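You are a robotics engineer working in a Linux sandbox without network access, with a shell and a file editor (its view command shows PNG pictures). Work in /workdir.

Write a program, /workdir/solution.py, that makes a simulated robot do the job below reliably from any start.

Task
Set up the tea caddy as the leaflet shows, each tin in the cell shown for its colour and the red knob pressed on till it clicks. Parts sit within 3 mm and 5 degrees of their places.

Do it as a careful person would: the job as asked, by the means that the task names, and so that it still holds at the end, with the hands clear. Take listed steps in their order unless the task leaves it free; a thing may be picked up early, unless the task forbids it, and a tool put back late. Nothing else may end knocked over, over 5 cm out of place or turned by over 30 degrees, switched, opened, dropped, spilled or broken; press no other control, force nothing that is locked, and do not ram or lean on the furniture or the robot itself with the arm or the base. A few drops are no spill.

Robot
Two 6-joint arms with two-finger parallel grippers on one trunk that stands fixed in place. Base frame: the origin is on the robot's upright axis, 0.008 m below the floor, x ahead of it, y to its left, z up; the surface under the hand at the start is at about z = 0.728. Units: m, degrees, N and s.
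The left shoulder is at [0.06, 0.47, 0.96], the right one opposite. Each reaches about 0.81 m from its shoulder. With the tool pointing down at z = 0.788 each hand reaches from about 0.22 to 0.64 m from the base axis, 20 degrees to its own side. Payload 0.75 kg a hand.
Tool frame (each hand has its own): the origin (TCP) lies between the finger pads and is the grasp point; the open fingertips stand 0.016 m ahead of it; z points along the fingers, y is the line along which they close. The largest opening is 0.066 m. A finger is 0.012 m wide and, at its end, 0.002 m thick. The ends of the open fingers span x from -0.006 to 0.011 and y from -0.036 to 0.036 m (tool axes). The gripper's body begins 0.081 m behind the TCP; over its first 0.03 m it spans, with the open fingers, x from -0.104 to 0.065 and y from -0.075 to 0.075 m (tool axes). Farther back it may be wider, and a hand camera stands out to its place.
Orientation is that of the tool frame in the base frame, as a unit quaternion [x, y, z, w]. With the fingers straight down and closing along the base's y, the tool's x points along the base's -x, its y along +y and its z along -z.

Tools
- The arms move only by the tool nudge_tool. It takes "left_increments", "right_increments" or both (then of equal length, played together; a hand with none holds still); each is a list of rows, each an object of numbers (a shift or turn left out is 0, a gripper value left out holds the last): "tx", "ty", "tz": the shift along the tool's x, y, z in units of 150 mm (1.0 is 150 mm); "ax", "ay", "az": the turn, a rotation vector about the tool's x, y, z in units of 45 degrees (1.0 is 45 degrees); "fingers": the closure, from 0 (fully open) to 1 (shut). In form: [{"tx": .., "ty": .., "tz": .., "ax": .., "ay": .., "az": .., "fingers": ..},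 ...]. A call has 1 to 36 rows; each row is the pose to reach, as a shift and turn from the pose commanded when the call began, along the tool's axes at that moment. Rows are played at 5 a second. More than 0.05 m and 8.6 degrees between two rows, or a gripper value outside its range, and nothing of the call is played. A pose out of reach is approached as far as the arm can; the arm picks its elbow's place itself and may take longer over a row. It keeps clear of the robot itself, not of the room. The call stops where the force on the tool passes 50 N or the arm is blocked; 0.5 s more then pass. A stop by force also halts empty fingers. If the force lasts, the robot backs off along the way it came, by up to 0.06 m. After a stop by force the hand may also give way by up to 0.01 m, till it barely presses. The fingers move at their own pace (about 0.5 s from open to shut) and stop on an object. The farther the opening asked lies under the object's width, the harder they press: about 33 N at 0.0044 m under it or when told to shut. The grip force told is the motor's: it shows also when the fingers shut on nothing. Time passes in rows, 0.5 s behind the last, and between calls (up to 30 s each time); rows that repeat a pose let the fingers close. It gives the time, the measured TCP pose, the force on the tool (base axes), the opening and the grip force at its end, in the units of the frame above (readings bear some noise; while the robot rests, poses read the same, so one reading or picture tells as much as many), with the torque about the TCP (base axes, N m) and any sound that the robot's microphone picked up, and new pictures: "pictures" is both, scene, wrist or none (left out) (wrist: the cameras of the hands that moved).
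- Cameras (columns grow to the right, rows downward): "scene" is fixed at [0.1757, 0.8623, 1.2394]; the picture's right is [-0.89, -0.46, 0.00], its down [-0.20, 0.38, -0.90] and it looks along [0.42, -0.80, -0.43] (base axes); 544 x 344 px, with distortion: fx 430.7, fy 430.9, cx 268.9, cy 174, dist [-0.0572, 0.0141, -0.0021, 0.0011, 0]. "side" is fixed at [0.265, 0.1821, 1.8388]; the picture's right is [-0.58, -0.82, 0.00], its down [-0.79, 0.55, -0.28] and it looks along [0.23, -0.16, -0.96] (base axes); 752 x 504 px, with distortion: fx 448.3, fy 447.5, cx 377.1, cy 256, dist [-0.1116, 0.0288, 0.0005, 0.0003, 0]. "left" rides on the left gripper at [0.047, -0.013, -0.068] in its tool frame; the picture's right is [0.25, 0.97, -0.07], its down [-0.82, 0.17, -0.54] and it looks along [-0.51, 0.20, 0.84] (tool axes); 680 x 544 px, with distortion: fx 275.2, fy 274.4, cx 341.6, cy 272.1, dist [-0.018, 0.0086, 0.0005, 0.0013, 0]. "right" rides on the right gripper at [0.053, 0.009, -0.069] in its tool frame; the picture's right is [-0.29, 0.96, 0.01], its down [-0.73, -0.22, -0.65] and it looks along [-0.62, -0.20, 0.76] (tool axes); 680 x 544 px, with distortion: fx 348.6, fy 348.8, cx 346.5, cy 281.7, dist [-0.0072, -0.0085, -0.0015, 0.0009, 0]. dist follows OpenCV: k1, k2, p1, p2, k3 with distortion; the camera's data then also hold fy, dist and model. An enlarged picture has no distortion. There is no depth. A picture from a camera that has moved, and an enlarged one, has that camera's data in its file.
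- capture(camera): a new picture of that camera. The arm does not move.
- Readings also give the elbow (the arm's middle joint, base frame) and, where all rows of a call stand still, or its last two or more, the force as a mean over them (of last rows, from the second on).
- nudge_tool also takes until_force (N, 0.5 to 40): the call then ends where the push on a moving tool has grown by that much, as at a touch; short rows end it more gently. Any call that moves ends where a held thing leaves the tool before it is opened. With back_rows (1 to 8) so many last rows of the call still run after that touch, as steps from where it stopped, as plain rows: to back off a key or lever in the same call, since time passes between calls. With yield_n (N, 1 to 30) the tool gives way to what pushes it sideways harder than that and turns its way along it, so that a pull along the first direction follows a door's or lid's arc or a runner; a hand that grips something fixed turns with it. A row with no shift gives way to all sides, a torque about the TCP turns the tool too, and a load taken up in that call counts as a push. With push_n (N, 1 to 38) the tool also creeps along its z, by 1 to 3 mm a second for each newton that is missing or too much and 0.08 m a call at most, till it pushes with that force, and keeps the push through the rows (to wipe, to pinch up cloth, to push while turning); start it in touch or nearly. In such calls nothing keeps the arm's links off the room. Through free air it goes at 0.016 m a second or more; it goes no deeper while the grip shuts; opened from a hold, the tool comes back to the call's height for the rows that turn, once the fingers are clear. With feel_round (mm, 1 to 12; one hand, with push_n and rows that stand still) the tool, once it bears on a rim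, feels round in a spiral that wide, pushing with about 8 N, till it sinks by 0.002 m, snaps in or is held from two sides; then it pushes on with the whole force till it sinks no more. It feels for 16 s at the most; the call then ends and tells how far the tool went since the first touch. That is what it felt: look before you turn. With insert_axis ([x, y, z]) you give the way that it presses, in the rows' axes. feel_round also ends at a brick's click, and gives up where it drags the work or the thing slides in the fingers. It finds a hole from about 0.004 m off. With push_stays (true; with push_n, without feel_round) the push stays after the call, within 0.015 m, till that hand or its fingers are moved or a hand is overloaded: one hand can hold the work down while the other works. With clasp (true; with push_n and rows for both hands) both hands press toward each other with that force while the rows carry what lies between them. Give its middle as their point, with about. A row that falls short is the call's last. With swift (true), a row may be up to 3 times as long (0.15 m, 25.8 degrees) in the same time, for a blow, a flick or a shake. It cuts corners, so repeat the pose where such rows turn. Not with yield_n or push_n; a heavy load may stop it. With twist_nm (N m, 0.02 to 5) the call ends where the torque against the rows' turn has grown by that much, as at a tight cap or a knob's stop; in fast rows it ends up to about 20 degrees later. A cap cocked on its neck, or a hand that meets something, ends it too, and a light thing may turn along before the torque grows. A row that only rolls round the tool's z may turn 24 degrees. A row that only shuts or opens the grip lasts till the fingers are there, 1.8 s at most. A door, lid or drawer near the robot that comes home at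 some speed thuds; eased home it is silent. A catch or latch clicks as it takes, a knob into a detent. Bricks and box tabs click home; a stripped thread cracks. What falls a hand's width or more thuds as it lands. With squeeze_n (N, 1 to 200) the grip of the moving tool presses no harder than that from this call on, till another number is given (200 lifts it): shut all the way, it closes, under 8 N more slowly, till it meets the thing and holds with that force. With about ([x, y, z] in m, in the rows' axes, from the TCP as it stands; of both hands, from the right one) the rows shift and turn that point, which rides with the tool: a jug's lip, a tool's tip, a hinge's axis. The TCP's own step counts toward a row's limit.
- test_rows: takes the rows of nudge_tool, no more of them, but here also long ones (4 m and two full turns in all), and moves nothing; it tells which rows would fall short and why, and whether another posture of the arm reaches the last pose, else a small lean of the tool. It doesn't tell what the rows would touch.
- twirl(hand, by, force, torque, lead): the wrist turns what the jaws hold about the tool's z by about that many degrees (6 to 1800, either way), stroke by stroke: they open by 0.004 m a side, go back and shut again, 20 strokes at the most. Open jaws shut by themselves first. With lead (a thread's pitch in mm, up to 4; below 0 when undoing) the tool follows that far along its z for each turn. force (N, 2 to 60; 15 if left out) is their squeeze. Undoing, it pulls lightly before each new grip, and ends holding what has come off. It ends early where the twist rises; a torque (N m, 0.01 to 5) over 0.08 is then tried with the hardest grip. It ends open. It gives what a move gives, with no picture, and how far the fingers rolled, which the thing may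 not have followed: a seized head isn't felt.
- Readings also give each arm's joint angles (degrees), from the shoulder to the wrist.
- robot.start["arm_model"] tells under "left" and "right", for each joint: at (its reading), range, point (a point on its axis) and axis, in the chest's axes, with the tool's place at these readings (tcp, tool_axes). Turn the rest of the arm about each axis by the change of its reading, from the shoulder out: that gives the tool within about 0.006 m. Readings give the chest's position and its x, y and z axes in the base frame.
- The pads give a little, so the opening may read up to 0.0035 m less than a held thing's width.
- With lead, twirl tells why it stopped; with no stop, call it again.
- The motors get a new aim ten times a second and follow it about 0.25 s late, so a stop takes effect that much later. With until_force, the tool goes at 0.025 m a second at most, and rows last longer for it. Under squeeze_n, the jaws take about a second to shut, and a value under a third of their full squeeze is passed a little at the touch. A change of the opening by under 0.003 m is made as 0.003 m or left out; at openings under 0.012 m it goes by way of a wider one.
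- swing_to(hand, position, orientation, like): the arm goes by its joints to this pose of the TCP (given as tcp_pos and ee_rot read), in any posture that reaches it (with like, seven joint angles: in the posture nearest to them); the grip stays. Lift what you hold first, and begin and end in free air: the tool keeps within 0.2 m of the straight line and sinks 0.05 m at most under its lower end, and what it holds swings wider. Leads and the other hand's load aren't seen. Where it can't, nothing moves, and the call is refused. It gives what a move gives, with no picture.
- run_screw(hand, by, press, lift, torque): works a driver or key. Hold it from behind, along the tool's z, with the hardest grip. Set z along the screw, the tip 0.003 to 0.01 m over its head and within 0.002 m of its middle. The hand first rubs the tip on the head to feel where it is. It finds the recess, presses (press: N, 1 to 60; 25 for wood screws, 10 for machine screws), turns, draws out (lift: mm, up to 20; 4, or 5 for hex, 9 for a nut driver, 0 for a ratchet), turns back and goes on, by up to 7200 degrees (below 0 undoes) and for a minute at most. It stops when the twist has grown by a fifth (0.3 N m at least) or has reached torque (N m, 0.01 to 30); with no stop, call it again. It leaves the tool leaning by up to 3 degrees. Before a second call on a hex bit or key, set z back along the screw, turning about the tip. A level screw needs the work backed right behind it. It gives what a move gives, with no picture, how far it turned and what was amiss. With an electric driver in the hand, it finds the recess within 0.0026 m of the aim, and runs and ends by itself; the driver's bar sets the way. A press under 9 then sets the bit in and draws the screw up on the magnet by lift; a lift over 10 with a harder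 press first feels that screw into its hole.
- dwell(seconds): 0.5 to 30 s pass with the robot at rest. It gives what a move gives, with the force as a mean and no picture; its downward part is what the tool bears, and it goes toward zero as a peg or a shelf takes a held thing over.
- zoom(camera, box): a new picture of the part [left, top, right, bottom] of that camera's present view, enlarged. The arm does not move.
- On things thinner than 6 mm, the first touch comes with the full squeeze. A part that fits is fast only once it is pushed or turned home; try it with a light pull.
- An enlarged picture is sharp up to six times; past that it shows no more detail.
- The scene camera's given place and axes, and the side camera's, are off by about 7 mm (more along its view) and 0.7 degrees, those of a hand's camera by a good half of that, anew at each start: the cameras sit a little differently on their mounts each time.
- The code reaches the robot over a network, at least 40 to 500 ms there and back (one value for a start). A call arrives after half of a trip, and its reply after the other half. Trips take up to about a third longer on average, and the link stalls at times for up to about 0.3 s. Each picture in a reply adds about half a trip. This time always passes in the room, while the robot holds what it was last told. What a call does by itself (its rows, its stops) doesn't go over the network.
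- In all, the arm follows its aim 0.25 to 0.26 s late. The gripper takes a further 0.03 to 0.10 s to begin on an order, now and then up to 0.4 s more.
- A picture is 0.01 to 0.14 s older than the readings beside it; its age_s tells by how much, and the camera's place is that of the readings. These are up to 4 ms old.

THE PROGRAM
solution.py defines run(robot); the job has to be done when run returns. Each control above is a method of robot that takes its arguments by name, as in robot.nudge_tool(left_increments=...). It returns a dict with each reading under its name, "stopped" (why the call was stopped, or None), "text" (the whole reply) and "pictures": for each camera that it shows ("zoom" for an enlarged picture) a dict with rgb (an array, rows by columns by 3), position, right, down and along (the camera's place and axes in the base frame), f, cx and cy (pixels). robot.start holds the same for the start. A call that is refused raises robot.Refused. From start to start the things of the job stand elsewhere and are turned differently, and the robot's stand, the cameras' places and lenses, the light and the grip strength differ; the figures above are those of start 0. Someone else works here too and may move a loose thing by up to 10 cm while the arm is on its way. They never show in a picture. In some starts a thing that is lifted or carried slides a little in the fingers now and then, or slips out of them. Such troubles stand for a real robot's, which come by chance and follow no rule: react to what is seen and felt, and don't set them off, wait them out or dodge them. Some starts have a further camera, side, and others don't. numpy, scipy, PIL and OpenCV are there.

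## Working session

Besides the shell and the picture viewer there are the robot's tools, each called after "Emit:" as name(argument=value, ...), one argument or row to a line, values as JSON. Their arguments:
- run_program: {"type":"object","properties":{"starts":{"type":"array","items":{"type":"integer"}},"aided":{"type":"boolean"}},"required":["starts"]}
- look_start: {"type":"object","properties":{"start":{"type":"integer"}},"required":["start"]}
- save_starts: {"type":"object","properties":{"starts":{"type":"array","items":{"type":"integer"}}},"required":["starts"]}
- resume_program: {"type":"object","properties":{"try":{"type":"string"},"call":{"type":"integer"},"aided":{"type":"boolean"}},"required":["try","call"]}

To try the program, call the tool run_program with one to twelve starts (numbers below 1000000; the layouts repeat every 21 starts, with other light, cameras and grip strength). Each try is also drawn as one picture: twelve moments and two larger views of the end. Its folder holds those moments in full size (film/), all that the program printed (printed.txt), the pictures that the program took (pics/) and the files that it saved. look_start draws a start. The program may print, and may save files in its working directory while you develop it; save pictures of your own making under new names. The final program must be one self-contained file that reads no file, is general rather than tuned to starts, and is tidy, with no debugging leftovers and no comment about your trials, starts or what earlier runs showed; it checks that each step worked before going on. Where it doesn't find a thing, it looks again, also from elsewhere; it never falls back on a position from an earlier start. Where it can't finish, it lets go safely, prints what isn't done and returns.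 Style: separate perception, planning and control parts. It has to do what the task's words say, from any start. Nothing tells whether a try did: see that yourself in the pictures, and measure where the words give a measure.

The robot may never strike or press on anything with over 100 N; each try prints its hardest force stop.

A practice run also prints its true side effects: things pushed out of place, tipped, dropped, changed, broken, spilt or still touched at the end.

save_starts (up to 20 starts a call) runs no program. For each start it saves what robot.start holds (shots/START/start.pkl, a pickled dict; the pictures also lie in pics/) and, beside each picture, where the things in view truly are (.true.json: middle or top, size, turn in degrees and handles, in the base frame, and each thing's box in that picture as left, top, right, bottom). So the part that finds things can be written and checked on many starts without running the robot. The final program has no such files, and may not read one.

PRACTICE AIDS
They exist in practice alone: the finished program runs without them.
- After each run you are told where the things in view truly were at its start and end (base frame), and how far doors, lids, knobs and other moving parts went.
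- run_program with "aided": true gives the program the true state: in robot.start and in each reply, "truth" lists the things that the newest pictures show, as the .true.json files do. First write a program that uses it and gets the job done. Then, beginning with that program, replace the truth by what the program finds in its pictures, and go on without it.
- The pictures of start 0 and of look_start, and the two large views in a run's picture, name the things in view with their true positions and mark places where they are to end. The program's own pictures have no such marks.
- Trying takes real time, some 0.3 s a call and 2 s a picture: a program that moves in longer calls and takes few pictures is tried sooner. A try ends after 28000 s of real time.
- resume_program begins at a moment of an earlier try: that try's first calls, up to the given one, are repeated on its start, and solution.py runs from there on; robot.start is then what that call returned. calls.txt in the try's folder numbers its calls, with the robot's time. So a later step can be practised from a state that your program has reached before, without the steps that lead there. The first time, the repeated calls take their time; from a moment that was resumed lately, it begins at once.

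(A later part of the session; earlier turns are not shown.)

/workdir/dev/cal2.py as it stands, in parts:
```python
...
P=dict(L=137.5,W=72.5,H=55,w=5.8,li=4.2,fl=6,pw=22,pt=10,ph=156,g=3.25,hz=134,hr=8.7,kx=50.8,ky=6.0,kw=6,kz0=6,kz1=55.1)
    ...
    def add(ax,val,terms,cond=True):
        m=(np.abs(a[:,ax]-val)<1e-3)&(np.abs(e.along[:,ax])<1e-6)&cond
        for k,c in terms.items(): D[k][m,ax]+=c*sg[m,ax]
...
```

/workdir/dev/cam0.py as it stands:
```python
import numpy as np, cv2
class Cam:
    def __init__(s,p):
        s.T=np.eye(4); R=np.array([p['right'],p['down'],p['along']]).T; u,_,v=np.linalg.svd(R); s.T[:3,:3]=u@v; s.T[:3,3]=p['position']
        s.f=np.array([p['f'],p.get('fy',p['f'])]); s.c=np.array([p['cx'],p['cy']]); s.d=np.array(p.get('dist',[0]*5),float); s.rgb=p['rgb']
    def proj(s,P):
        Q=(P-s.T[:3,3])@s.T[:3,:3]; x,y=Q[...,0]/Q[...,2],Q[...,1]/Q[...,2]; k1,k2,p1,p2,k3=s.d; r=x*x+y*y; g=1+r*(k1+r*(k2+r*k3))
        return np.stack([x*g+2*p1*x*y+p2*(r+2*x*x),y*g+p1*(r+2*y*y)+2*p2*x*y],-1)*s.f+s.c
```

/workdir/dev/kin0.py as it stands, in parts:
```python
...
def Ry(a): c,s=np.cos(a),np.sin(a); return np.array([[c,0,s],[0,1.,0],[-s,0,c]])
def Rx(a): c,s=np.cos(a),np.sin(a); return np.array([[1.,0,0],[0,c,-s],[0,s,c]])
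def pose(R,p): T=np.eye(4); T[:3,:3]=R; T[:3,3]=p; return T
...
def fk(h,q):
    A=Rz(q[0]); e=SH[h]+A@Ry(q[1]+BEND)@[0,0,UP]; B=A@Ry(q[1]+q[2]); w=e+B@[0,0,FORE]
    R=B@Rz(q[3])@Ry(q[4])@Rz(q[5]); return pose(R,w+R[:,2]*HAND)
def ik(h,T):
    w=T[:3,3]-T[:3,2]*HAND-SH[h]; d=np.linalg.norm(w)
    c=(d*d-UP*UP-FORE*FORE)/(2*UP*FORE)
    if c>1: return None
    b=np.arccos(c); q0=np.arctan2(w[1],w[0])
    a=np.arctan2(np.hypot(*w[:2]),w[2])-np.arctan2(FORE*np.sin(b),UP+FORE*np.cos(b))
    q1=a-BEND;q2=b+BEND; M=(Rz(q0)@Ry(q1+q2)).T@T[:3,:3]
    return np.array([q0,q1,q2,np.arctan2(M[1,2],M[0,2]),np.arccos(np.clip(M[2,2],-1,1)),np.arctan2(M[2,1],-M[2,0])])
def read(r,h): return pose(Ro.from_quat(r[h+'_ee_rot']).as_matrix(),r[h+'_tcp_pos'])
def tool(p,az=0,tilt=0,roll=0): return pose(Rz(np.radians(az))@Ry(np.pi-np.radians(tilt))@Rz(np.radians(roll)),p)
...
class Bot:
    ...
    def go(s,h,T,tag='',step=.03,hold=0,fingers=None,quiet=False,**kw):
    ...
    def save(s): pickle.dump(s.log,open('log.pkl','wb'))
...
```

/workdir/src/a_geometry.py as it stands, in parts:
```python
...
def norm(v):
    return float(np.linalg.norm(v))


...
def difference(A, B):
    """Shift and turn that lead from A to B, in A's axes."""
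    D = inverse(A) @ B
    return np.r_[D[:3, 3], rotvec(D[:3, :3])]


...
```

```bash
cd /workdir
cat > solution.py <<'E'
import sys; sys.path.insert(0,'/workdir/dev')
from kin0 import *
from cam0 import *
def thing(r,n): return [t for t in r['truth'] if t['name']==n][0]
def run(robot):
    b=Bot(robot); rng=np.random.default_rng(int(robot.start['pictures']['left']['f']*10))
    S=robot.start; Z=[]
    def park(h):
        sg=1 if h=='left' else -1
        b.go(h,tool([.3,sg*.25,1.02],0,0),'park',quiet=True)
        return b.go(h,tool([.08,sg*.22,1.0],-sg*30,0),'park',quiet=True,pictures='both')
    def zoom(cn,p,rad,tag):
        c=Cam(S['pictures'][cn]); uv=c.proj(np.array(p)); r=rad*c.f[0]/np.linalg.norm(p-c.T[:3,3]); H,W=c.rgb.shape[:2]
        box=[int(max(0,uv[0]-r*1.1)),int(max(0,uv[1]-r*.9)),int(min(W,uv[0]+r*1.1)),int(min(H,uv[1]+r*.9))]
        try: Z.append((cn,tag,{k:v for k,v in b.last.items() if k!='pictures'},robot.zoom(camera=cn,box=box)['pictures']['zoom']))
        except robot.Refused as e: print(e)
    park('left'); r=park('right'); print(list(r['pictures']))
    for cn in ['side','scene']:
        Z.append((cn,'full',b.last,robot.capture(camera=cn)['pictures'][cn]))
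        for n,off,rad in [('tea caddy',(0,0,-.03),.17),('long divider',(-.04,0,0),.15),('caddy handle',(0,.09,0),.09),('caddy handle',(0,-.1,0),.09),('rooibos tea tin',(0,0,0),.2)]:
            zoom(cn,np.add(thing(S,n)['centre'],off),rad,n)
        zoom(cn,np.array([.8,.33,.8]),.25,'leaflet')
    def looks(h,n,count,dz=0,dmin=.2,dmax=.4,zmin=.96):
        c=np.array(thing(S,n)['centre']); c[2]+=dz; k=0; sg=1 if h=='left' else -1
        for _ in range(20000):
            if k>=count: break
            p=np.array([rng.uniform(.25,.62),sg*rng.uniform(-.1,.5),rng.uniform(zmin,1.08)]); d=c-p
            az=np.degrees(np.arctan2(d[1],d[0])); tl=np.degrees(np.arctan2(np.hypot(*d[:2]),-d[2]))
            T=tool(p,az,tl,az+rng.uniform(-85,85)+sg*25)@pose(Ry(np.radians(rng.uniform(10,22)))@Rx(np.radians(sg*8)),[0,0,0])
            q=ik(h,T)
            if q is None or q[2]<np.radians(30) or q[4]<np.radians(25) or abs(q[3])>1.3 or q[4]>2.1 or abs(q[5])>2.5 or not dmin<np.linalg.norm(d)<dmax: continue
            k+=1
            b.go(h,T,n,hold=1,pictures='wrist',quiet=True)
    for h,sg in [('left',1),('right',-1)]:
        b.go(h,tool([.3,sg*.25,1.02],0,0),'park',quiet=True)
        looks(h,'tea caddy',16,-.05,.15)
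        if h=='left': looks(h,'long divider',6,0,.1,.25); looks(h,'short divider',4,0,.1,.23)
        else: looks(h,'caddy handle',6,0,.1,.26); looks(h,'handle knob',4,0,.1,.25); looks(h,'mint tea tin',3,0,.1,.22)
        for roll in [0,45,90]:
            b.go(h,tool([.45,sg*.25,.93],-sg*roll,0),'grip',quiet=True,hold=1)
            for cn in ['side','scene']: zoom(cn,np.array([.45,sg*.25,1.02]),.15,'grip'+h)
        q=ik(h,tool([.3,0,.93],-sg*60,10))
        for i in range(7):
            q2=q+np.radians(2)*(-1)**i*np.array([1,1,-1,1,1,1]); b.go(h,fk(h,q2),'fric',step=.03 if i==0 else .01,hold=4)
        park(h)
    pickle.dump(Z,open('zoom.pkl','wb'))
    b.save()
E
cd dev; cat > stiff.py <<'E'
from lib import *
import kin0
def jac(h,q):
    T=kin0.fk(h,q); J=np.array([difference(T,kin0.fk(h,q+1e-6*d))/1e-6 for d in np.eye(6)]).T
    return np.vstack([T[:3,:3]@J[:3],T[:3,:3]@J[3:]])
for d in sys.argv[1:]:
  log=pickle.load(open(d+'/log.pkl','rb'))
  for h in ['left','right']:
    A=[];B=[]
    for tag,hh,cmd,r in log:
        if hh!=h: continue
        q=kin0.ik(h,kin0.read(r,h)); A.append(q-kin0.ik(h,cmd[h])); B.append(jac(h,q).T@np.r_[r[h+'_force'],r[h+'_wrist_torque']])
    if not A: continue
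    A,B=np.array(A),np.array(B); P=[np.polyfit(A[:,j],B[:,j],1) for j in range(6)]
    print(d[-8:],h,'k',np.round([p[0] for p in P],1),'c',np.round([p[1] for p in P],2),'res',np.round([np.std(B[:,j]-np.polyval(P[j],A[:,j])) for j in range(6)],2),'dq sd',(A.std(0)/DEG).round(2))
E
python3 stiff.py ../runs/006_start0 ../runs/008_start0 ../runs/008_start21
```

```text
6_start0 left k [  11.4   -3.4  120.2   -8.2 -169.3    5.9] c [ 0.02  0.26 -0.43 -0.04 -0.24 -0.01] res [0.25 0.43 0.43 0.1  0.59 0.02] dq sd [0.23 0.59 0.47 0.08 0.16 0.24]
8_start0 left k [ -0.7  -0.7  92.2   0.8 -32.1   1. ] c [-0.03  0.21 -0.5   0.    0.35 -0.01] res [0.47 0.36 0.66 0.12 0.79 0.04] dq sd [0.26 0.62 0.47 0.38 0.37 0.33]
8_start0 right k [-24.1 -10.4  98.1   1.4   3.3   1.6] c [ 0.03  0.41  0.02 -0.01  0.19 -0.01] res [0.39 0.55 0.93 0.15 0.99 0.04] dq sd [0.19 0.71 0.54 0.44 0.31 0.34]
_start21 left k [  0.9   2.4  63.9   5.6 -31.5   1. ] c [-0.19  0.01 -0.28  0.05  0.3   0.01] res [0.45 0.57 0.71 0.16 0.7  0.03] dq sd [0.28 0.46 0.68 0.48 0.32 0.42]
_start21 right k [  0.7 -22.4  66.7   1.   21.4   3.3] c [ 0.07  0.48  0.66  0.04  0.28 -0.01] res [0.5  0.43 1.07 0.11 0.93 0.03] dq sd [0.16 0.48 0.57 0.38 0.32 0.45]
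```

Emit:
run_program(
  starts=[1,7,17],
  aided=true,
)

```text
start 1: the program ran to its end; ended at 226 s after 111 calls; force stops 0; side effects: none; picture: runs/009_start1/film.png
truly, at the start (base frame, m): tea caddy middle [0.593, 0.037, 0.805], turned -91.0 degrees; short divider middle [0.523, 0.42, 0.754], turned -117.0 degrees; short divider middle [0.561, 0.4, 0.754], turned -117.0 degrees; short divider middle [0.599, 0.381, 0.754], turned -117.0 degrees; long divider middle [0.637, 0.362, 0.754], turned -117.0 degrees; tea menu card middle [0.674, 0.342, 0.791], turned -117.0 degrees; assam tea tin middle [0.357, -0.154, 0.767], turned -141.0 degrees; green tea tin middle [0.743, -0.331, 0.767], turned -86.0 degrees; chamomile tea tin middle [0.618, -0.352, 0.767], turned -73.0 degrees; mint tea tin middle [0.415, -0.393, 0.767], turned -149.0 degrees; rooibos tea tin middle [0.672, -0.25, 0.767], turned -117.0 degrees; berry tea tin middle [0.578, -0.204, 0.767], turned -79.0 degrees; jasmine tea tin middle [0.587, -0.277, 0.767], turned -167.0 degrees; chai tea tin middle [0.717, -0.165, 0.767], turned -96.0 degrees; caddy handle middle [0.435, 0.049, 0.747], turned 11.0 degrees; handle knob middle [0.492, -0.157, 0.733], turned -127.0 degrees
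truly, at the end (base frame, m): tea caddy middle [0.593, 0.037, 0.805], turned -91.0 degrees; short divider middle [0.523, 0.42, 0.754], turned -117.0 degrees; short divider middle [0.561, 0.4, 0.754], turned -117.0 degrees; short divider middle [0.599, 0.381, 0.754], turned -117.0 degrees; long divider middle [0.637, 0.362, 0.754], turned -117.0 degrees; tea menu card middle [0.674, 0.342, 0.791], turned -117.0 degrees; assam tea tin middle [0.357, -0.154, 0.767], turned -141.0 degrees; green tea tin middle [0.743, -0.331, 0.767], turned -86.0 degrees; chamomile tea tin middle [0.618, -0.352, 0.767], turned -73.0 degrees; mint tea tin middle [0.415, -0.393, 0.767], turned -149.0 degrees; rooibos tea tin middle [0.672, -0.25, 0.767], turned -117.0 degrees; berry tea tin middle [0.578, -0.204, 0.767], turned -79.0 degrees; jasmine tea tin middle [0.587, -0.277, 0.767], turned -167.0 degrees; chai tea tin middle [0.717, -0.165, 0.767], turned -96.0 degrees; caddy handle middle [0.435, 0.049, 0.747], turned 11.0 degrees; handle knob middle [0.492, -0.157, 0.733], turned -127.0 degrees
['scene', 'right']
fric     t=89.6 [ 457.3  137.9 1115.7] dp [134.8 127.  193.7] dq [ 32.63  11.92 -54.58 -37.25  46.49  16.58] F [-2.9, 1.8, 0.0] 0.066 
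fric     t=92.2 [ 424.9  127.6 1143.7] dp [147.8 137.1 205.5] dq [ 35.78   5.01 -41.72 -37.83  43.56  19.3 ] F [0.0, -0.6, -1.8] 0.066 
fric     t=94.8 [ 454.5  134.  1115.3] dp [132.  123.1 193.3] dq [ 32.17  12.44 -55.42 -37.64  46.82  16.34] F [-2.1, 1.8, -0.8] 0.066 
fric     t=97.4 [ 426.4  128.3 1142.9] dp [149.3 137.8 204.7] dq [ 35.9    5.22 -41.98 -37.71  43.62  19.53] F [6.2, -2.3, 3.6] 0.066 
fric     t=100.0 [ 454.4  134.1 1115.1] dp [131.9 123.2 193.1] dq [ 32.13  12.35 -55.26 -37.49  46.8   16.51] F [-1.6, 1.1, 0.2] 0.066 
fric     t=102.6 [ 425.4  127.4 1143.6] dp [148.3 136.9 205.4] dq [ 35.79   5.   -41.68 -37.81  43.4   19.28] F [6.1, -4.1, 3.2] 0.066 
fric     t=105.2 [ 454.6  134.3 1115.4] dp [132.1 123.4 193.4] dq [ 32.21  11.33 -53.26 -37.31  45.81  16.84] F [-2.3, 1.0, -1.2] 0.066 
fric     t=204.9 [278.3   7.7 918.7] dp [ 0.3 -4.1 -3.1] dq [ 0.12 -0.14  0.79 -0.96  0.01 -0.05] F [-1.5, -4.4, -0.6] 0.066 
fric     t=207.5 [321.4 -13.4 927.4] dp [  0.2  -0.5 -10.9] dq [ 0.23  1.39 -0.34 -0.82  0.39  0.3 ] F [2.7, 5.6, 0.6] 0.066 
fric     t=210.1 [281.2   7.1 919.1] dp [ 3.2 -4.7 -2.7] dq [-0.08 -0.06  0.58 -1.28  0.08 -0.05] F [-2.6, -4.2, -0.4] 0.066 
fric     t=212.7 [319.9 -13.  927.8] dp [ -1.3  -0.1 -10.5] dq [ 0.39  1.09  0.12 -0.8  -0.07  0.72] F [1.9, 5.2, -0.4] 0.066 
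fric     t=215.3 [280.7   6.8 919.5] dp [ 2.7 -5.  -2.3] dq [-0.13 -0.21  0.76 -1.03  0.01  0.23] F [-2.0, -4.2, -0.2] 0.066 
fric     t=217.9 [321.  -12.4 927.6] dp [ -0.2   0.5 -10.7] dq [ 0.31  1.42 -0.4  -0.79  0.27  0.37] F [1.9, 4.7, -0.8] 0.066 
fric     t=220.5 [280.9   7.1 918.7] dp [ 2.9 -4.7 -3.1] dq [-0.07 -0.3   1.08 -1.22 -0.51 -0.06] F [-2.5, -4.9, -0.6] 0.066

start 7: the program ran to its end; ended at 250 s after 111 calls; force stops 0; side effects: none; picture: runs/009_start7/film.png
truly, at the start (base frame, m): tea caddy middle [0.582, 0.062, 0.786], turned -76.0 degrees; short divider middle [0.405, 0.376, 0.741], turned -101.0 degrees; short divider middle [0.441, 0.369, 0.741], turned -101.0 degrees; short divider middle [0.477, 0.358, 0.741], turned -102.0 degrees; long divider middle [0.514, 0.354, 0.741], turned -101.0 degrees; tea menu card middle [0.55, 0.347, 0.774], turned -101.0 degrees; assam tea tin middle [0.546, -0.196, 0.752], turned -123.0 degrees; green tea tin middle [0.58, -0.391, 0.752], turned -59.0 degrees; chamomile tea tin middle [0.682, -0.277, 0.752], turned -85.0 degrees; mint tea tin middle [0.638, -0.408, 0.752], turned -60.0 degrees; rooibos tea tin middle [0.585, -0.303, 0.752], turned -97.0 degrees; berry tea tin middle [0.365, -0.263, 0.752], turned -41.0 degrees; jasmine tea tin middle [0.633, -0.198, 0.752], turned -125.0 degrees; chai tea tin middle [0.493, -0.287, 0.752], turned -93.0 degrees; caddy handle middle [0.405, 0.023, 0.735], turned 176.0 degrees; handle knob middle [0.428, -0.155, 0.723], turned -73.0 degrees
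truly, at the end (base frame, m): tea caddy middle [0.582, 0.062, 0.786], turned -76.0 degrees; short divider middle [0.405, 0.376, 0.741], turned -101.0 degrees; short divider middle [0.441, 0.369, 0.741], turned -101.0 degrees; short divider middle [0.477, 0.358, 0.741], turned -102.0 degrees; long divider middle [0.514, 0.354, 0.741], turned -101.0 degrees; tea menu card middle [0.55, 0.347, 0.774], turned -101.0 degrees; assam tea tin middle [0.546, -0.196, 0.752], turned -123.0 degrees; green tea tin middle [0.58, -0.391, 0.752], turned -59.0 degrees; chamomile tea tin middle [0.682, -0.277, 0.752], turned -85.0 degrees; mint tea tin middle [0.638, -0.408, 0.752], turned -60.0 degrees; rooibos tea tin middle [0.585, -0.303, 0.752], turned -97.0 degrees; berry tea tin middle [0.365, -0.263, 0.752], turned -41.0 degrees; jasmine tea tin middle [0.633, -0.198, 0.752], turned -125.0 degrees; chai tea tin middle [0.493, -0.287, 0.752], turned -93.0 degrees; caddy handle middle [0.405, 0.023, 0.735], turned 176.0 degrees; handle knob middle [0.428, -0.155, 0.723], turned -73.0 degrees
['scene', 'right']
fric     t=106.3 [321.9  13.  923.4] dp [-0.6  2.1  1.4] dq [-0.1  -0.58  0.72  0.42 -0.21 -0.2 ] F [-2.3, 5.1, -0.1] 0.066 
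fric     t=109.0 [280.1  -8.4 930.7] dp [ 3.   1.1 -7.5] dq [ 0.23  0.91 -0.16  0.35  0.03  0.42] F [2.5, -5.0, -0.2] 0.066 
fric     t=111.6 [320.   11.8 923.5] dp [-2.5  0.9  1.5] dq [-0.26 -0.46  0.48  0.21  0.06 -0.19] F [-2.7, 3.5, -0.5] 0.066 
fric     t=114.2 [280.2  -8.2 931.2] dp [ 3.1  1.3 -7. ] dq [ 0.24  0.97 -0.36  0.38  0.34  0.42] F [1.6, -5.5, 0.1] 0.066 
fric     t=116.9 [320.   12.1 923. ] dp [-2.5  1.2  1. ] dq [-0.26 -0.67  0.97  0.23 -0.48 -0.15] F [-2.4, 3.0, -0.5] 0.066 
fric     t=119.5 [280.7  -8.3 930.7] dp [ 3.6  1.2 -7.5] dq [ 0.23  0.93 -0.18  0.52  0.01  0.37] F [2.3, -4.3, 0.4] 0.066 
fric     t=122.2 [320.4  11.9 923.7] dp [-2.1  1.   1.7] dq [-0.25 -0.51  0.54  0.28 -0.05 -0.3 ] F [-2.0, 3.6, 0.2] 0.066 
fric     t=229.2 [278.    9.1 919.8] dp [-0.  -2.7 -2. ] dq [ 0.1   0.08  0.19 -0.62  0.44 -0.06] F [-2.1, -4.6, -1.0] 0.066 
fric     t=231.8 [319.5 -11.  928.3] dp [ -1.7   1.9 -10. ] dq [ 0.43  1.54 -0.78 -0.51  0.61  0.8 ] F [2.5, 5.9, 0.3] 0.066 
fric     t=234.4 [279.7   8.8 920. ] dp [ 1.7 -3.  -1.8] dq [-0.04 -0.08  0.46 -0.74 -0.01  0.24] F [-1.9, -4.9, 0.1] 0.066 
fric     t=237.1 [321.2 -11.3 928.9] dp [ 0.   1.6 -9.4] dq [ 0.3   1.42 -0.65 -0.64  0.29  0.3 ] F [3.4, 5.9, -0.6] 0.066 
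fric     t=239.7 [280.1   8.8 920.8] dp [ 2.1 -3.  -1. ] dq [-0.09 -0.2   0.52 -0.71 -0.12  0.28] F [-0.9, -3.0, -0.3] 0.066 
fric     t=242.4 [320.1 -11.9 928.9] dp [-1.1  1.  -9.4] dq [ 0.26  1.16 -0.21 -0.3   0.04  0.67] F [2.5, 5.1, -1.1] 0.066 
fric     t=245.0 [280.8   8.  920.8] dp [ 2.8 -3.8 -1. ] dq [-0.24 -0.22  0.54 -0.6  -0.02 -0.25] F [-2.0, -5.6, -0.5] 0.066

start 17: the program ran to its end; ended at 275 s after 111 calls; force stops 0; side effects: none; picture: runs/009_start17/film.png
truly, at the start (base frame, m): tea caddy middle [0.582, -0.119, 0.805], turned -118.0 degrees; short divider middle [0.437, 0.273, 0.757], turned -95.0 degrees; short divider middle [0.476, 0.27, 0.757], turned -95.0 degrees; short divider middle [0.515, 0.267, 0.757], turned -95.0 degrees; long divider middle [0.554, 0.264, 0.757], turned -95.0 degrees; tea menu card middle [0.594, 0.261, 0.792], turned -95.0 degrees; assam tea tin middle [0.595, -0.309, 0.77], turned -99.0 degrees; green tea tin middle [0.712, -0.264, 0.77], turned -77.0 degrees; chamomile tea tin middle [0.615, -0.503, 0.77], turned -54.0 degrees; mint tea tin middle [0.337, -0.354, 0.77], turned -122.0 degrees; rooibos tea tin middle [0.374, -0.521, 0.77], turned -76.0 degrees; berry tea tin middle [0.48, -0.386, 0.77], turned -64.0 degrees; jasmine tea tin middle [0.671, -0.424, 0.77], turned -81.0 degrees; chai tea tin middle [0.565, -0.394, 0.77], turned -105.0 degrees; caddy handle middle [0.422, 0.0, 0.745], turned 153.0 degrees; handle knob middle [0.306, -0.22, 0.738], turned -117.0 degrees
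truly, at the end (base frame, m): tea caddy middle [0.582, -0.119, 0.805], turned -118.0 degrees; short divider middle [0.437, 0.273, 0.757], turned -95.0 degrees; short divider middle [0.476, 0.27, 0.757], turned -95.0 degrees; short divider middle [0.515, 0.267, 0.757], turned -95.0 degrees; long divider middle [0.554, 0.264, 0.757], turned -95.0 degrees; tea menu card middle [0.594, 0.261, 0.792], turned -95.0 degrees; assam tea tin middle [0.595, -0.309, 0.77], turned -99.0 degrees; green tea tin middle [0.712, -0.264, 0.77], turned -77.0 degrees; chamomile tea tin middle [0.615, -0.503, 0.77], turned -54.0 degrees; mint tea tin middle [0.337, -0.354, 0.77], turned -122.0 degrees; rooibos tea tin middle [0.374, -0.521, 0.77], turned -76.0 degrees; berry tea tin middle [0.48, -0.386, 0.77], turned -64.0 degrees; jasmine tea tin middle [0.671, -0.424, 0.77], turned -81.0 degrees; chai tea tin middle [0.565, -0.394, 0.77], turned -105.0 degrees; caddy handle middle [0.422, 0.0, 0.745], turned 153.0 degrees; handle knob middle [0.306, -0.22, 0.738], turned -117.0 degrees
['scene', 'right']
fric     t=119.7 [322.6  12.9 923.6] dp [0.1 2.  1.6] dq [ 0.21 -0.46  0.46 -0.26 -0.03  0.66] F [-2.6, 4.0, -0.6] 0.0661 
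fric     t=122.6 [279.3  -8.1 932.1] dp [ 2.2  1.4 -6.1] dq [ 0.1   0.6   0.12  0.52 -0.12  0.25] F [1.8, -4.5, -0.3] 0.0661 
fric     t=125.5 [318.5  11.7 924.2] dp [-4.   0.8  2.2] dq [-0.37 -0.77  0.9   0.09 -0.26 -0.37] F [-2.3, 5.0, -1.2] 0.0661 
fric     t=128.3 [279.5  -9.  931.6] dp [ 2.4  0.5 -6.6] dq [ 0.1   0.86 -0.24  0.48  0.06 -0.01] F [2.3, -4.3, -0.2] 0.0661 
fric     t=131.2 [318.7  11.4 924.6] dp [-3.8  0.5  2.6] dq [-0.33 -0.76  0.79 -0.01 -0.22 -0.46] F [-1.6, 3.5, -0.2] 0.0661 
fric     t=134.0 [280.2  -7.9 931.4] dp [ 3.1  1.6 -6.8] dq [ 0.26  0.69  0.1   0.34 -0.17  0.21] F [2.6, -5.9, 0.6] 0.0661 
fric     t=136.9 [319.4  12.  923.9] dp [-3.1  1.1  1.9] dq [-0.22 -0.77  0.95 -0.04 -0.38 -0.2 ] F [-2.6, 3.7, -1.1] 0.0661 
fric     t=251.4 [279.4   9.  918.8] dp [ 1.4 -2.8 -3. ] dq [-0.06  0.12  0.33 -0.59  0.09  0.02] F [-1.7, -4.7, 0.5] 0.0661 
fric     t=254.3 [321.1 -12.  927.2] dp [ -0.1   0.9 -11.1] dq [ 0.22  1.68 -0.8  -0.48  0.64  0.32] F [2.4, 4.6, -0.3] 0.0661 
fric     t=257.1 [280.8   8.  919.1] dp [ 2.8 -3.8 -2.7] dq [-0.11  0.11  0.28 -0.95  0.26  0.07] F [-2.3, -4.9, -0.9] 0.0661 
fric     t=260.0 [320.5 -11.5 927.8] dp [ -0.7   1.4 -10.5] dq [ 0.29  1.57 -0.73 -0.45  0.52  0.39] F [1.8, 5.8, -1.0] 0.0661 
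fric     t=262.9 [282.    7.3 919.1] dp [ 4.  -4.5 -2.7] dq [-0.31  0.04  0.4  -0.82  0.15 -0.26] F [-1.5, -5.1, -1.4] 0.0661 
fric     t=265.7 [322.1 -12.5 927.6] dp [  0.9   0.4 -10.7] dq [ 0.11  1.33 -0.23 -0.54 -0.09  0.52] F [3.1, 4.5, -0.3] 0.0661 
fric     t=268.6 [282.1   7.6 919.7] dp [ 4.1 -4.2 -2.1] dq [-0.29 -0.1   0.55 -0.86 -0.11 -0.23] F [-1.5, -2.9, 0.4] 0.0661
```

```bash
cd /workdir && ls -la . src dev runs && cat src/a_geometry.py src/b_shapes.py
```

```text
.:
total 48
drwxr-xr-x  9 agent agent 4096 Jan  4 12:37 .
drwxr-xr-x 22 root  root  4096 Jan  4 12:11 ..
drwxr-xr-x  3 agent agent 4096 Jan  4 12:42 dev
-rw-r--r--  1 agent agent  642 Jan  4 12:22 mont.py
drwxr-xr-x  2 agent agent 4096 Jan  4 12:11 pics
drwxr-xr-x 15 agent agent 4096 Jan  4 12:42 runs
drwxr-xr-x 42 agent agent 4096 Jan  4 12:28 shots
-rw-r--r--  1 agent agent 2988 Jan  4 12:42 solution.py
drwxr-xr-x  2 agent agent 4096 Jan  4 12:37 src
drwxr-xr-x  3 agent agent 4096 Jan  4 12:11 start0
drwxr-xr-x  2 agent agent 4096 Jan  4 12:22 v

dev:
total 204
drwxr-xr-x 3 agent agent   4096 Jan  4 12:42 .
drwxr-xr-x 9 agent agent   4096 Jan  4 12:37 ..
drwxr-xr-x 2 agent agent   4096 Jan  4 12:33 __pycache__
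-rw-r--r-- 1 agent agent   1360 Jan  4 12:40 cal1.py
-rw-r--r-- 1 agent agent   3797 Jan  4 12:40 cal2.py
-rw-r--r-- 1 agent agent   1728 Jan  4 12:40 cal3.py
-rw-r--r-- 1 agent agent 151928 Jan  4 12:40 calposes.pkl
-rw-r--r-- 1 agent agent    574 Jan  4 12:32 cam0.py
-rw-r--r-- 1 agent agent   1412 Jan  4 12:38 fing1.py
-rw-r--r-- 1 agent agent   3804 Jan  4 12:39 fing2.py
-rw-r--r-- 1 agent agent   2901 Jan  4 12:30 kin0.py
-rw-r--r-- 1 agent agent   1401 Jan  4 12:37 lib.py
-rw-r--r-- 1 agent agent   1722 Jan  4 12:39 mounts.pkl
-rw-r--r-- 1 agent agent    791 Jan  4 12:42 stiff.py

runs:
total 60
drwxr-xr-x 15 agent agent 4096 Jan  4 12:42 .
drwxr-xr-x  9 agent agent 4096 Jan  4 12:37 ..
drwxr-xr-x  4 agent agent 4096 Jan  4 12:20 002_start0
drwxr-xr-x  4 agent agent 4096 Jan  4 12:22 003_start0
drwxr-xr-x  4 agent agent 4096 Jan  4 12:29 005_start0
drwxr-xr-x  4 agent agent 4096 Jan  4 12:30 006_start0
drwxr-xr-x  4 agent agent 4096 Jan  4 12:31 007_start0
drwxr-xr-x  4 agent agent 4096 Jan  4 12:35 008_start0
drwxr-xr-x  4 agent agent 4096 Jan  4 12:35 008_start21
drwxr-xr-x  4 agent agent 4096 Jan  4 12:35 008_start42
drwxr-xr-x  4 agent agent 4096 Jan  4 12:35 008_start63
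drwxr-xr-x  4 agent agent 4096 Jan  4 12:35 008_start84
drwxr-xr-x  4 agent agent 4096 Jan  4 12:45 009_start1
drwxr-xr-x  4 agent agent 4096 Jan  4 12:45 009_start17
drwxr-xr-x  4 agent agent 4096 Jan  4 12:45 009_start7

src:
total 32
drwxr-xr-x 2 agent agent  4096 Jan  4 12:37 .
drwxr-xr-x 9 agent agent  4096 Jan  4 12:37 ..
-rw-r--r-- 1 agent agent  2236 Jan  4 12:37 a_geometry.py
-rw-r--r-- 1 agent agent  6192 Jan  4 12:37 b_shapes.py
-rw-r--r-- 1 agent agent 10956 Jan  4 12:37 c_vision.py
import itertools
import os

os.environ.setdefault("OPENBLAS_NUM_THREADS", "1")

import cv2
import numpy as np
from scipy.optimize import least_squares, linear_sum_assignment
from scipy.spatial import ConvexHull
from scipy.spatial.transform import Rotation

cv2.setNumThreads(1)

MM = 0.001
DEG = np.pi / 180
X, Y, Z = np.eye(3)


class Trouble(Exception):
    """A step could not be done or could not be confirmed."""


# =============================================================================
# Geometry
# =============================================================================

def norm(v):
    return float(np.linalg.norm(v))


def unit(v):
    return v / (np.linalg.norm(v, axis=-1, keepdims=True) + 1e-12)


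def turn(rotvec):
    return cv2.Rodrigues(np.asarray(rotvec, float))[0]


def rotvec(R):
    return Rotation.from_matrix(R).as_rotvec()


def pose(R=np.eye(3), p=(0, 0, 0)):
    T = np.eye(4)
    T[:3, :3], T[:3, 3] = R, p
    return T


def shift(p):
    return pose(p=p)


def inverse(T):
    return pose(T[:3, :3].T, -T[:3, :3].T @ T[:3, 3])


def apply(T, points):
    return np.asarray(points) @ T[:3, :3].T + T[:3, 3]


def twist(xi):
    """The pose for a shift xi[:3] and a turn xi[3:]."""
    return pose(turn(xi[3:]), xi[:3])


def difference(A, B):
    """Shift and turn that lead from A to B, in A's axes."""
    D = inverse(A) @ B
    return np.r_[D[:3, 3], rotvec(D[:3, :3])]


def between(A, B, share):
    return A @ twist(share * difference(A, B))


def yaw_of(T):
    return float(np.arctan2(T[1, 0], T[0, 0]))


def wrap(angle):
    return (angle + np.pi) % (2 * np.pi) - np.pi


class Frame:
    """A pose that rides on a parent frame, or stands in the base frame."""

    def __init__(self, local, parent=None):
        self.local, self.parent = local, parent

    @property
    def T(self):
        return self.local if self.parent is None else self.parent.T @ self.local

    @property
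    def p(self):
        return self.T[:3, 3]

    def put(self, T, parent=None):
        self.parent = parent
        self.local = T if parent is None else inverse(parent.T) @ T

    def rides_on(self, other):
        return self is other or (self.parent is not None and self.parent.rides_on(other))


# =============================================================================
# Shapes of the parts (mm, at nominal size; the common scale is measured)
# =============================================================================

# Colours as log(R/G), log(G/B).
CHROMA = {
    "table": (-0.12, 0.02), "grey": (0.0, 0.0), "oak": (0.40, 0.62), "birch": (0.16, 0.32), "blue": (0.0, -1.30),
    "red": (1.30, 0.0), "orange": (0.72, 0.95), "yellow": (0.17, 1.45), "green": (-0.75, 0.80),
    "teal": (-1.05, -0.05), "purple": (0.62, -1.0), "white": (0.02, 0.03), "black": (0.0, -0.05),
}
TIN_COLOURS = ("red", "orange", "yellow", "green", "teal", "purple", "white", "black")


def hull_planes(points):
    return np.unique(np.round(ConvexHull(points).equations, 7), axis=0)


def corners(lo, hi):
    return np.array(list(itertools.product(*zip(lo, hi))), float)


class Shape:
    """Convex solids for occlusion and clearance, and edge samples for fitting.

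    An edge sample is a point, the edge's direction there and a direction out of the material.
    """

    def __init__(self, solids):
        self.solids = [np.asarray(s, float) * MM for s in solids]
        planes = [hull_planes(s) for s in self.solids]
        most = max(map(len, planes))
        self.planes = np.array([np.resize(p, (most, 4)) for p in planes], np.float32).transpose(1, 0, 2)
        self.vertices = np.vstack(self.solids)
        self.centre = (self.vertices.min(0) + self.vertices.max(0)) / 2
        self.radius = np.linalg.norm(self.vertices - self.centre, axis=1).max()
        self.edges = np.zeros((0, 3, 3))

    def edge_samples(self, eye):
        return self.edges

    def distance(self, points):
        """A lower bound of each point's distance from the shape; below 0 inside."""
        return (self.planes[..., :3] @ points.T.astype(np.float32) + self.planes[..., 3:]).max(0).min(0)

    def hit(self, eye, rays):
        """How far along each ray the shape is first met (inf if never)."""
        slope = self.planes[..., :3] @ rays.T.astype(np.float32)
        slope[slope == 0] = 1e-12
        t = -(self.planes[..., :3] @ eye.astype(np.float32) + self.planes[..., 3])[..., None] / slope
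        enter = np.where(slope < 0, t, 0).max(0)
        leave = np.where(slope > 0, t, np.inf).min(0)
        return np.where(enter < leave, enter, np.inf).min(0)


class Blocks(Shape):
    """A union of boxes, each given as (x0, x1, y0, y1, z0, z1)."""

    def __init__(self, boxes, spacing=3.0):
        boxes = [(np.minimum(b[0::2], b[1::2]), np.maximum(b[0::2], b[1::2])) for b in boxes]
        super().__init__([corners(lo, hi) for lo, hi in boxes])
        samples = []
        for (lo, hi), a, su, sv in itertools.product(boxes, range(3), (-1, 1), (-1, 1)):
            along, u, v = np.eye(3)[a], su * np.eye(3)[a - 1], sv * np.eye(3)[a - 2]
            half = (hi - lo) / 2
            count = max(1, int((2 * half[a] - 3) / spacing))
            steps = (np.arange(count) - (count - 1) / 2) * spacing
            points = ((lo + hi) / 2 + half * (u + v) + np.outer(steps, along)) * MM
            free = np.all([self.distance(points + 0.1 * MM * d) > 0 for d in (u + v, u - v, v - u)], axis=0)
            samples += [(p, along, unit(u + v)) for p in points[free]]
        self.edges = np.array(samples)

    def add_hole(self, centre, radius):
        """Add the rim of a hole that runs along x."""
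        angle = np.linspace(0, 2 * np.pi, 24, endpoint=False)[:, None]
        radial = np.cos(angle) * Y + np.sin(angle) * Z
        rim = (np.asarray(centre) + radius * radial) * MM
        face = X if self.distance(rim[:1] + 0.1 * MM * X)[0] > 0 else -X
        self.edges = np.vstack([self.edges, np.stack([rim, np.cross(X, radial), unit(face - radial)], 1)])


class Turned(Shape):
    """A body of revolution about z; each section is a convex profile of (radius, z) points."""

    def __init__(self, sections, spacing=3.0):
        angle = np.linspace(0, 2 * np.pi, 16, endpoint=False)
        super().__init__([[(r * np.cos(a), r * np.sin(a), z) for r, z in s for a in angle] for s in sections])
        self.sections, self.spacing = [np.array(s) * MM for s in sections], spacing * MM

    def edge_samples(self, eye):
        samples = []
        for profile in self.sections:
            steps = np.diff(np.vstack([(0, profile[0, 1]), profile, (0, profile[-1, 1])]), axis=0)
            normals = unit(np.c_[steps[:, 1], -steps[:, 0]])
            for k, (r, z) in enumerate(profile):
                angle = np.linspace(0, 2 * np.pi, int(2 * np.pi * r / self.spacing) + 6, endpoint=False)[:, None]
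                radial = np.cos(angle) * X + np.sin(angle) * Y
                points = r * radial + z * Z
                below, above = (n[0] * radial + n[1] * Z for n in normals[k:k + 2])
                seen = (((eye - points) * below).sum(1) > 0) | (((eye - points) * above).sum(1) > 0)
                samples.append(np.stack([points, np.cross(Z, radial), unit(below + above)], 1)[seen])
            for (r, z0), (r1, z1) in zip(profile, profile[1:]):
                if r == r1 and norm(eye[:2]) > 1.02 * r:
                    for side in (-1, 1):
                        out = turn(Z * (np.arctan2(eye[1], eye[0]) + side * np.arccos(r / norm(eye[:2])))) @ X
                        heights = np.arange(z0 + self.spacing / 2, z1, self.spacing)
                        samples.append(np.reshape([(r * out + z * Z, Z, out) for z in heights], (-1, 3, 3)))
        return np.vstack(samples)


class Body(Frame):
    def __init__(self, name, shape, colour, local, scale=1.0, parent=None):
        super().__init__(local, parent)
        self.name, self.shape, self.colour, self.scale = name, shape, colour, scale

    def at(self, x, y, z):
        """The point with these nominal coordinates (mm), in the base frame."""
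        return apply(self.T, np.array([x, y, z]) * MM * self.scale)

    def outside(self, points):
        return apply(self.T, np.asarray(points) * self.scale)

    def inside(self, points):
        return apply(inverse(self.T), points) / self.scale

    def distance(self, points):
        return self.shape.distance(self.inside(points)) * self.scale
```

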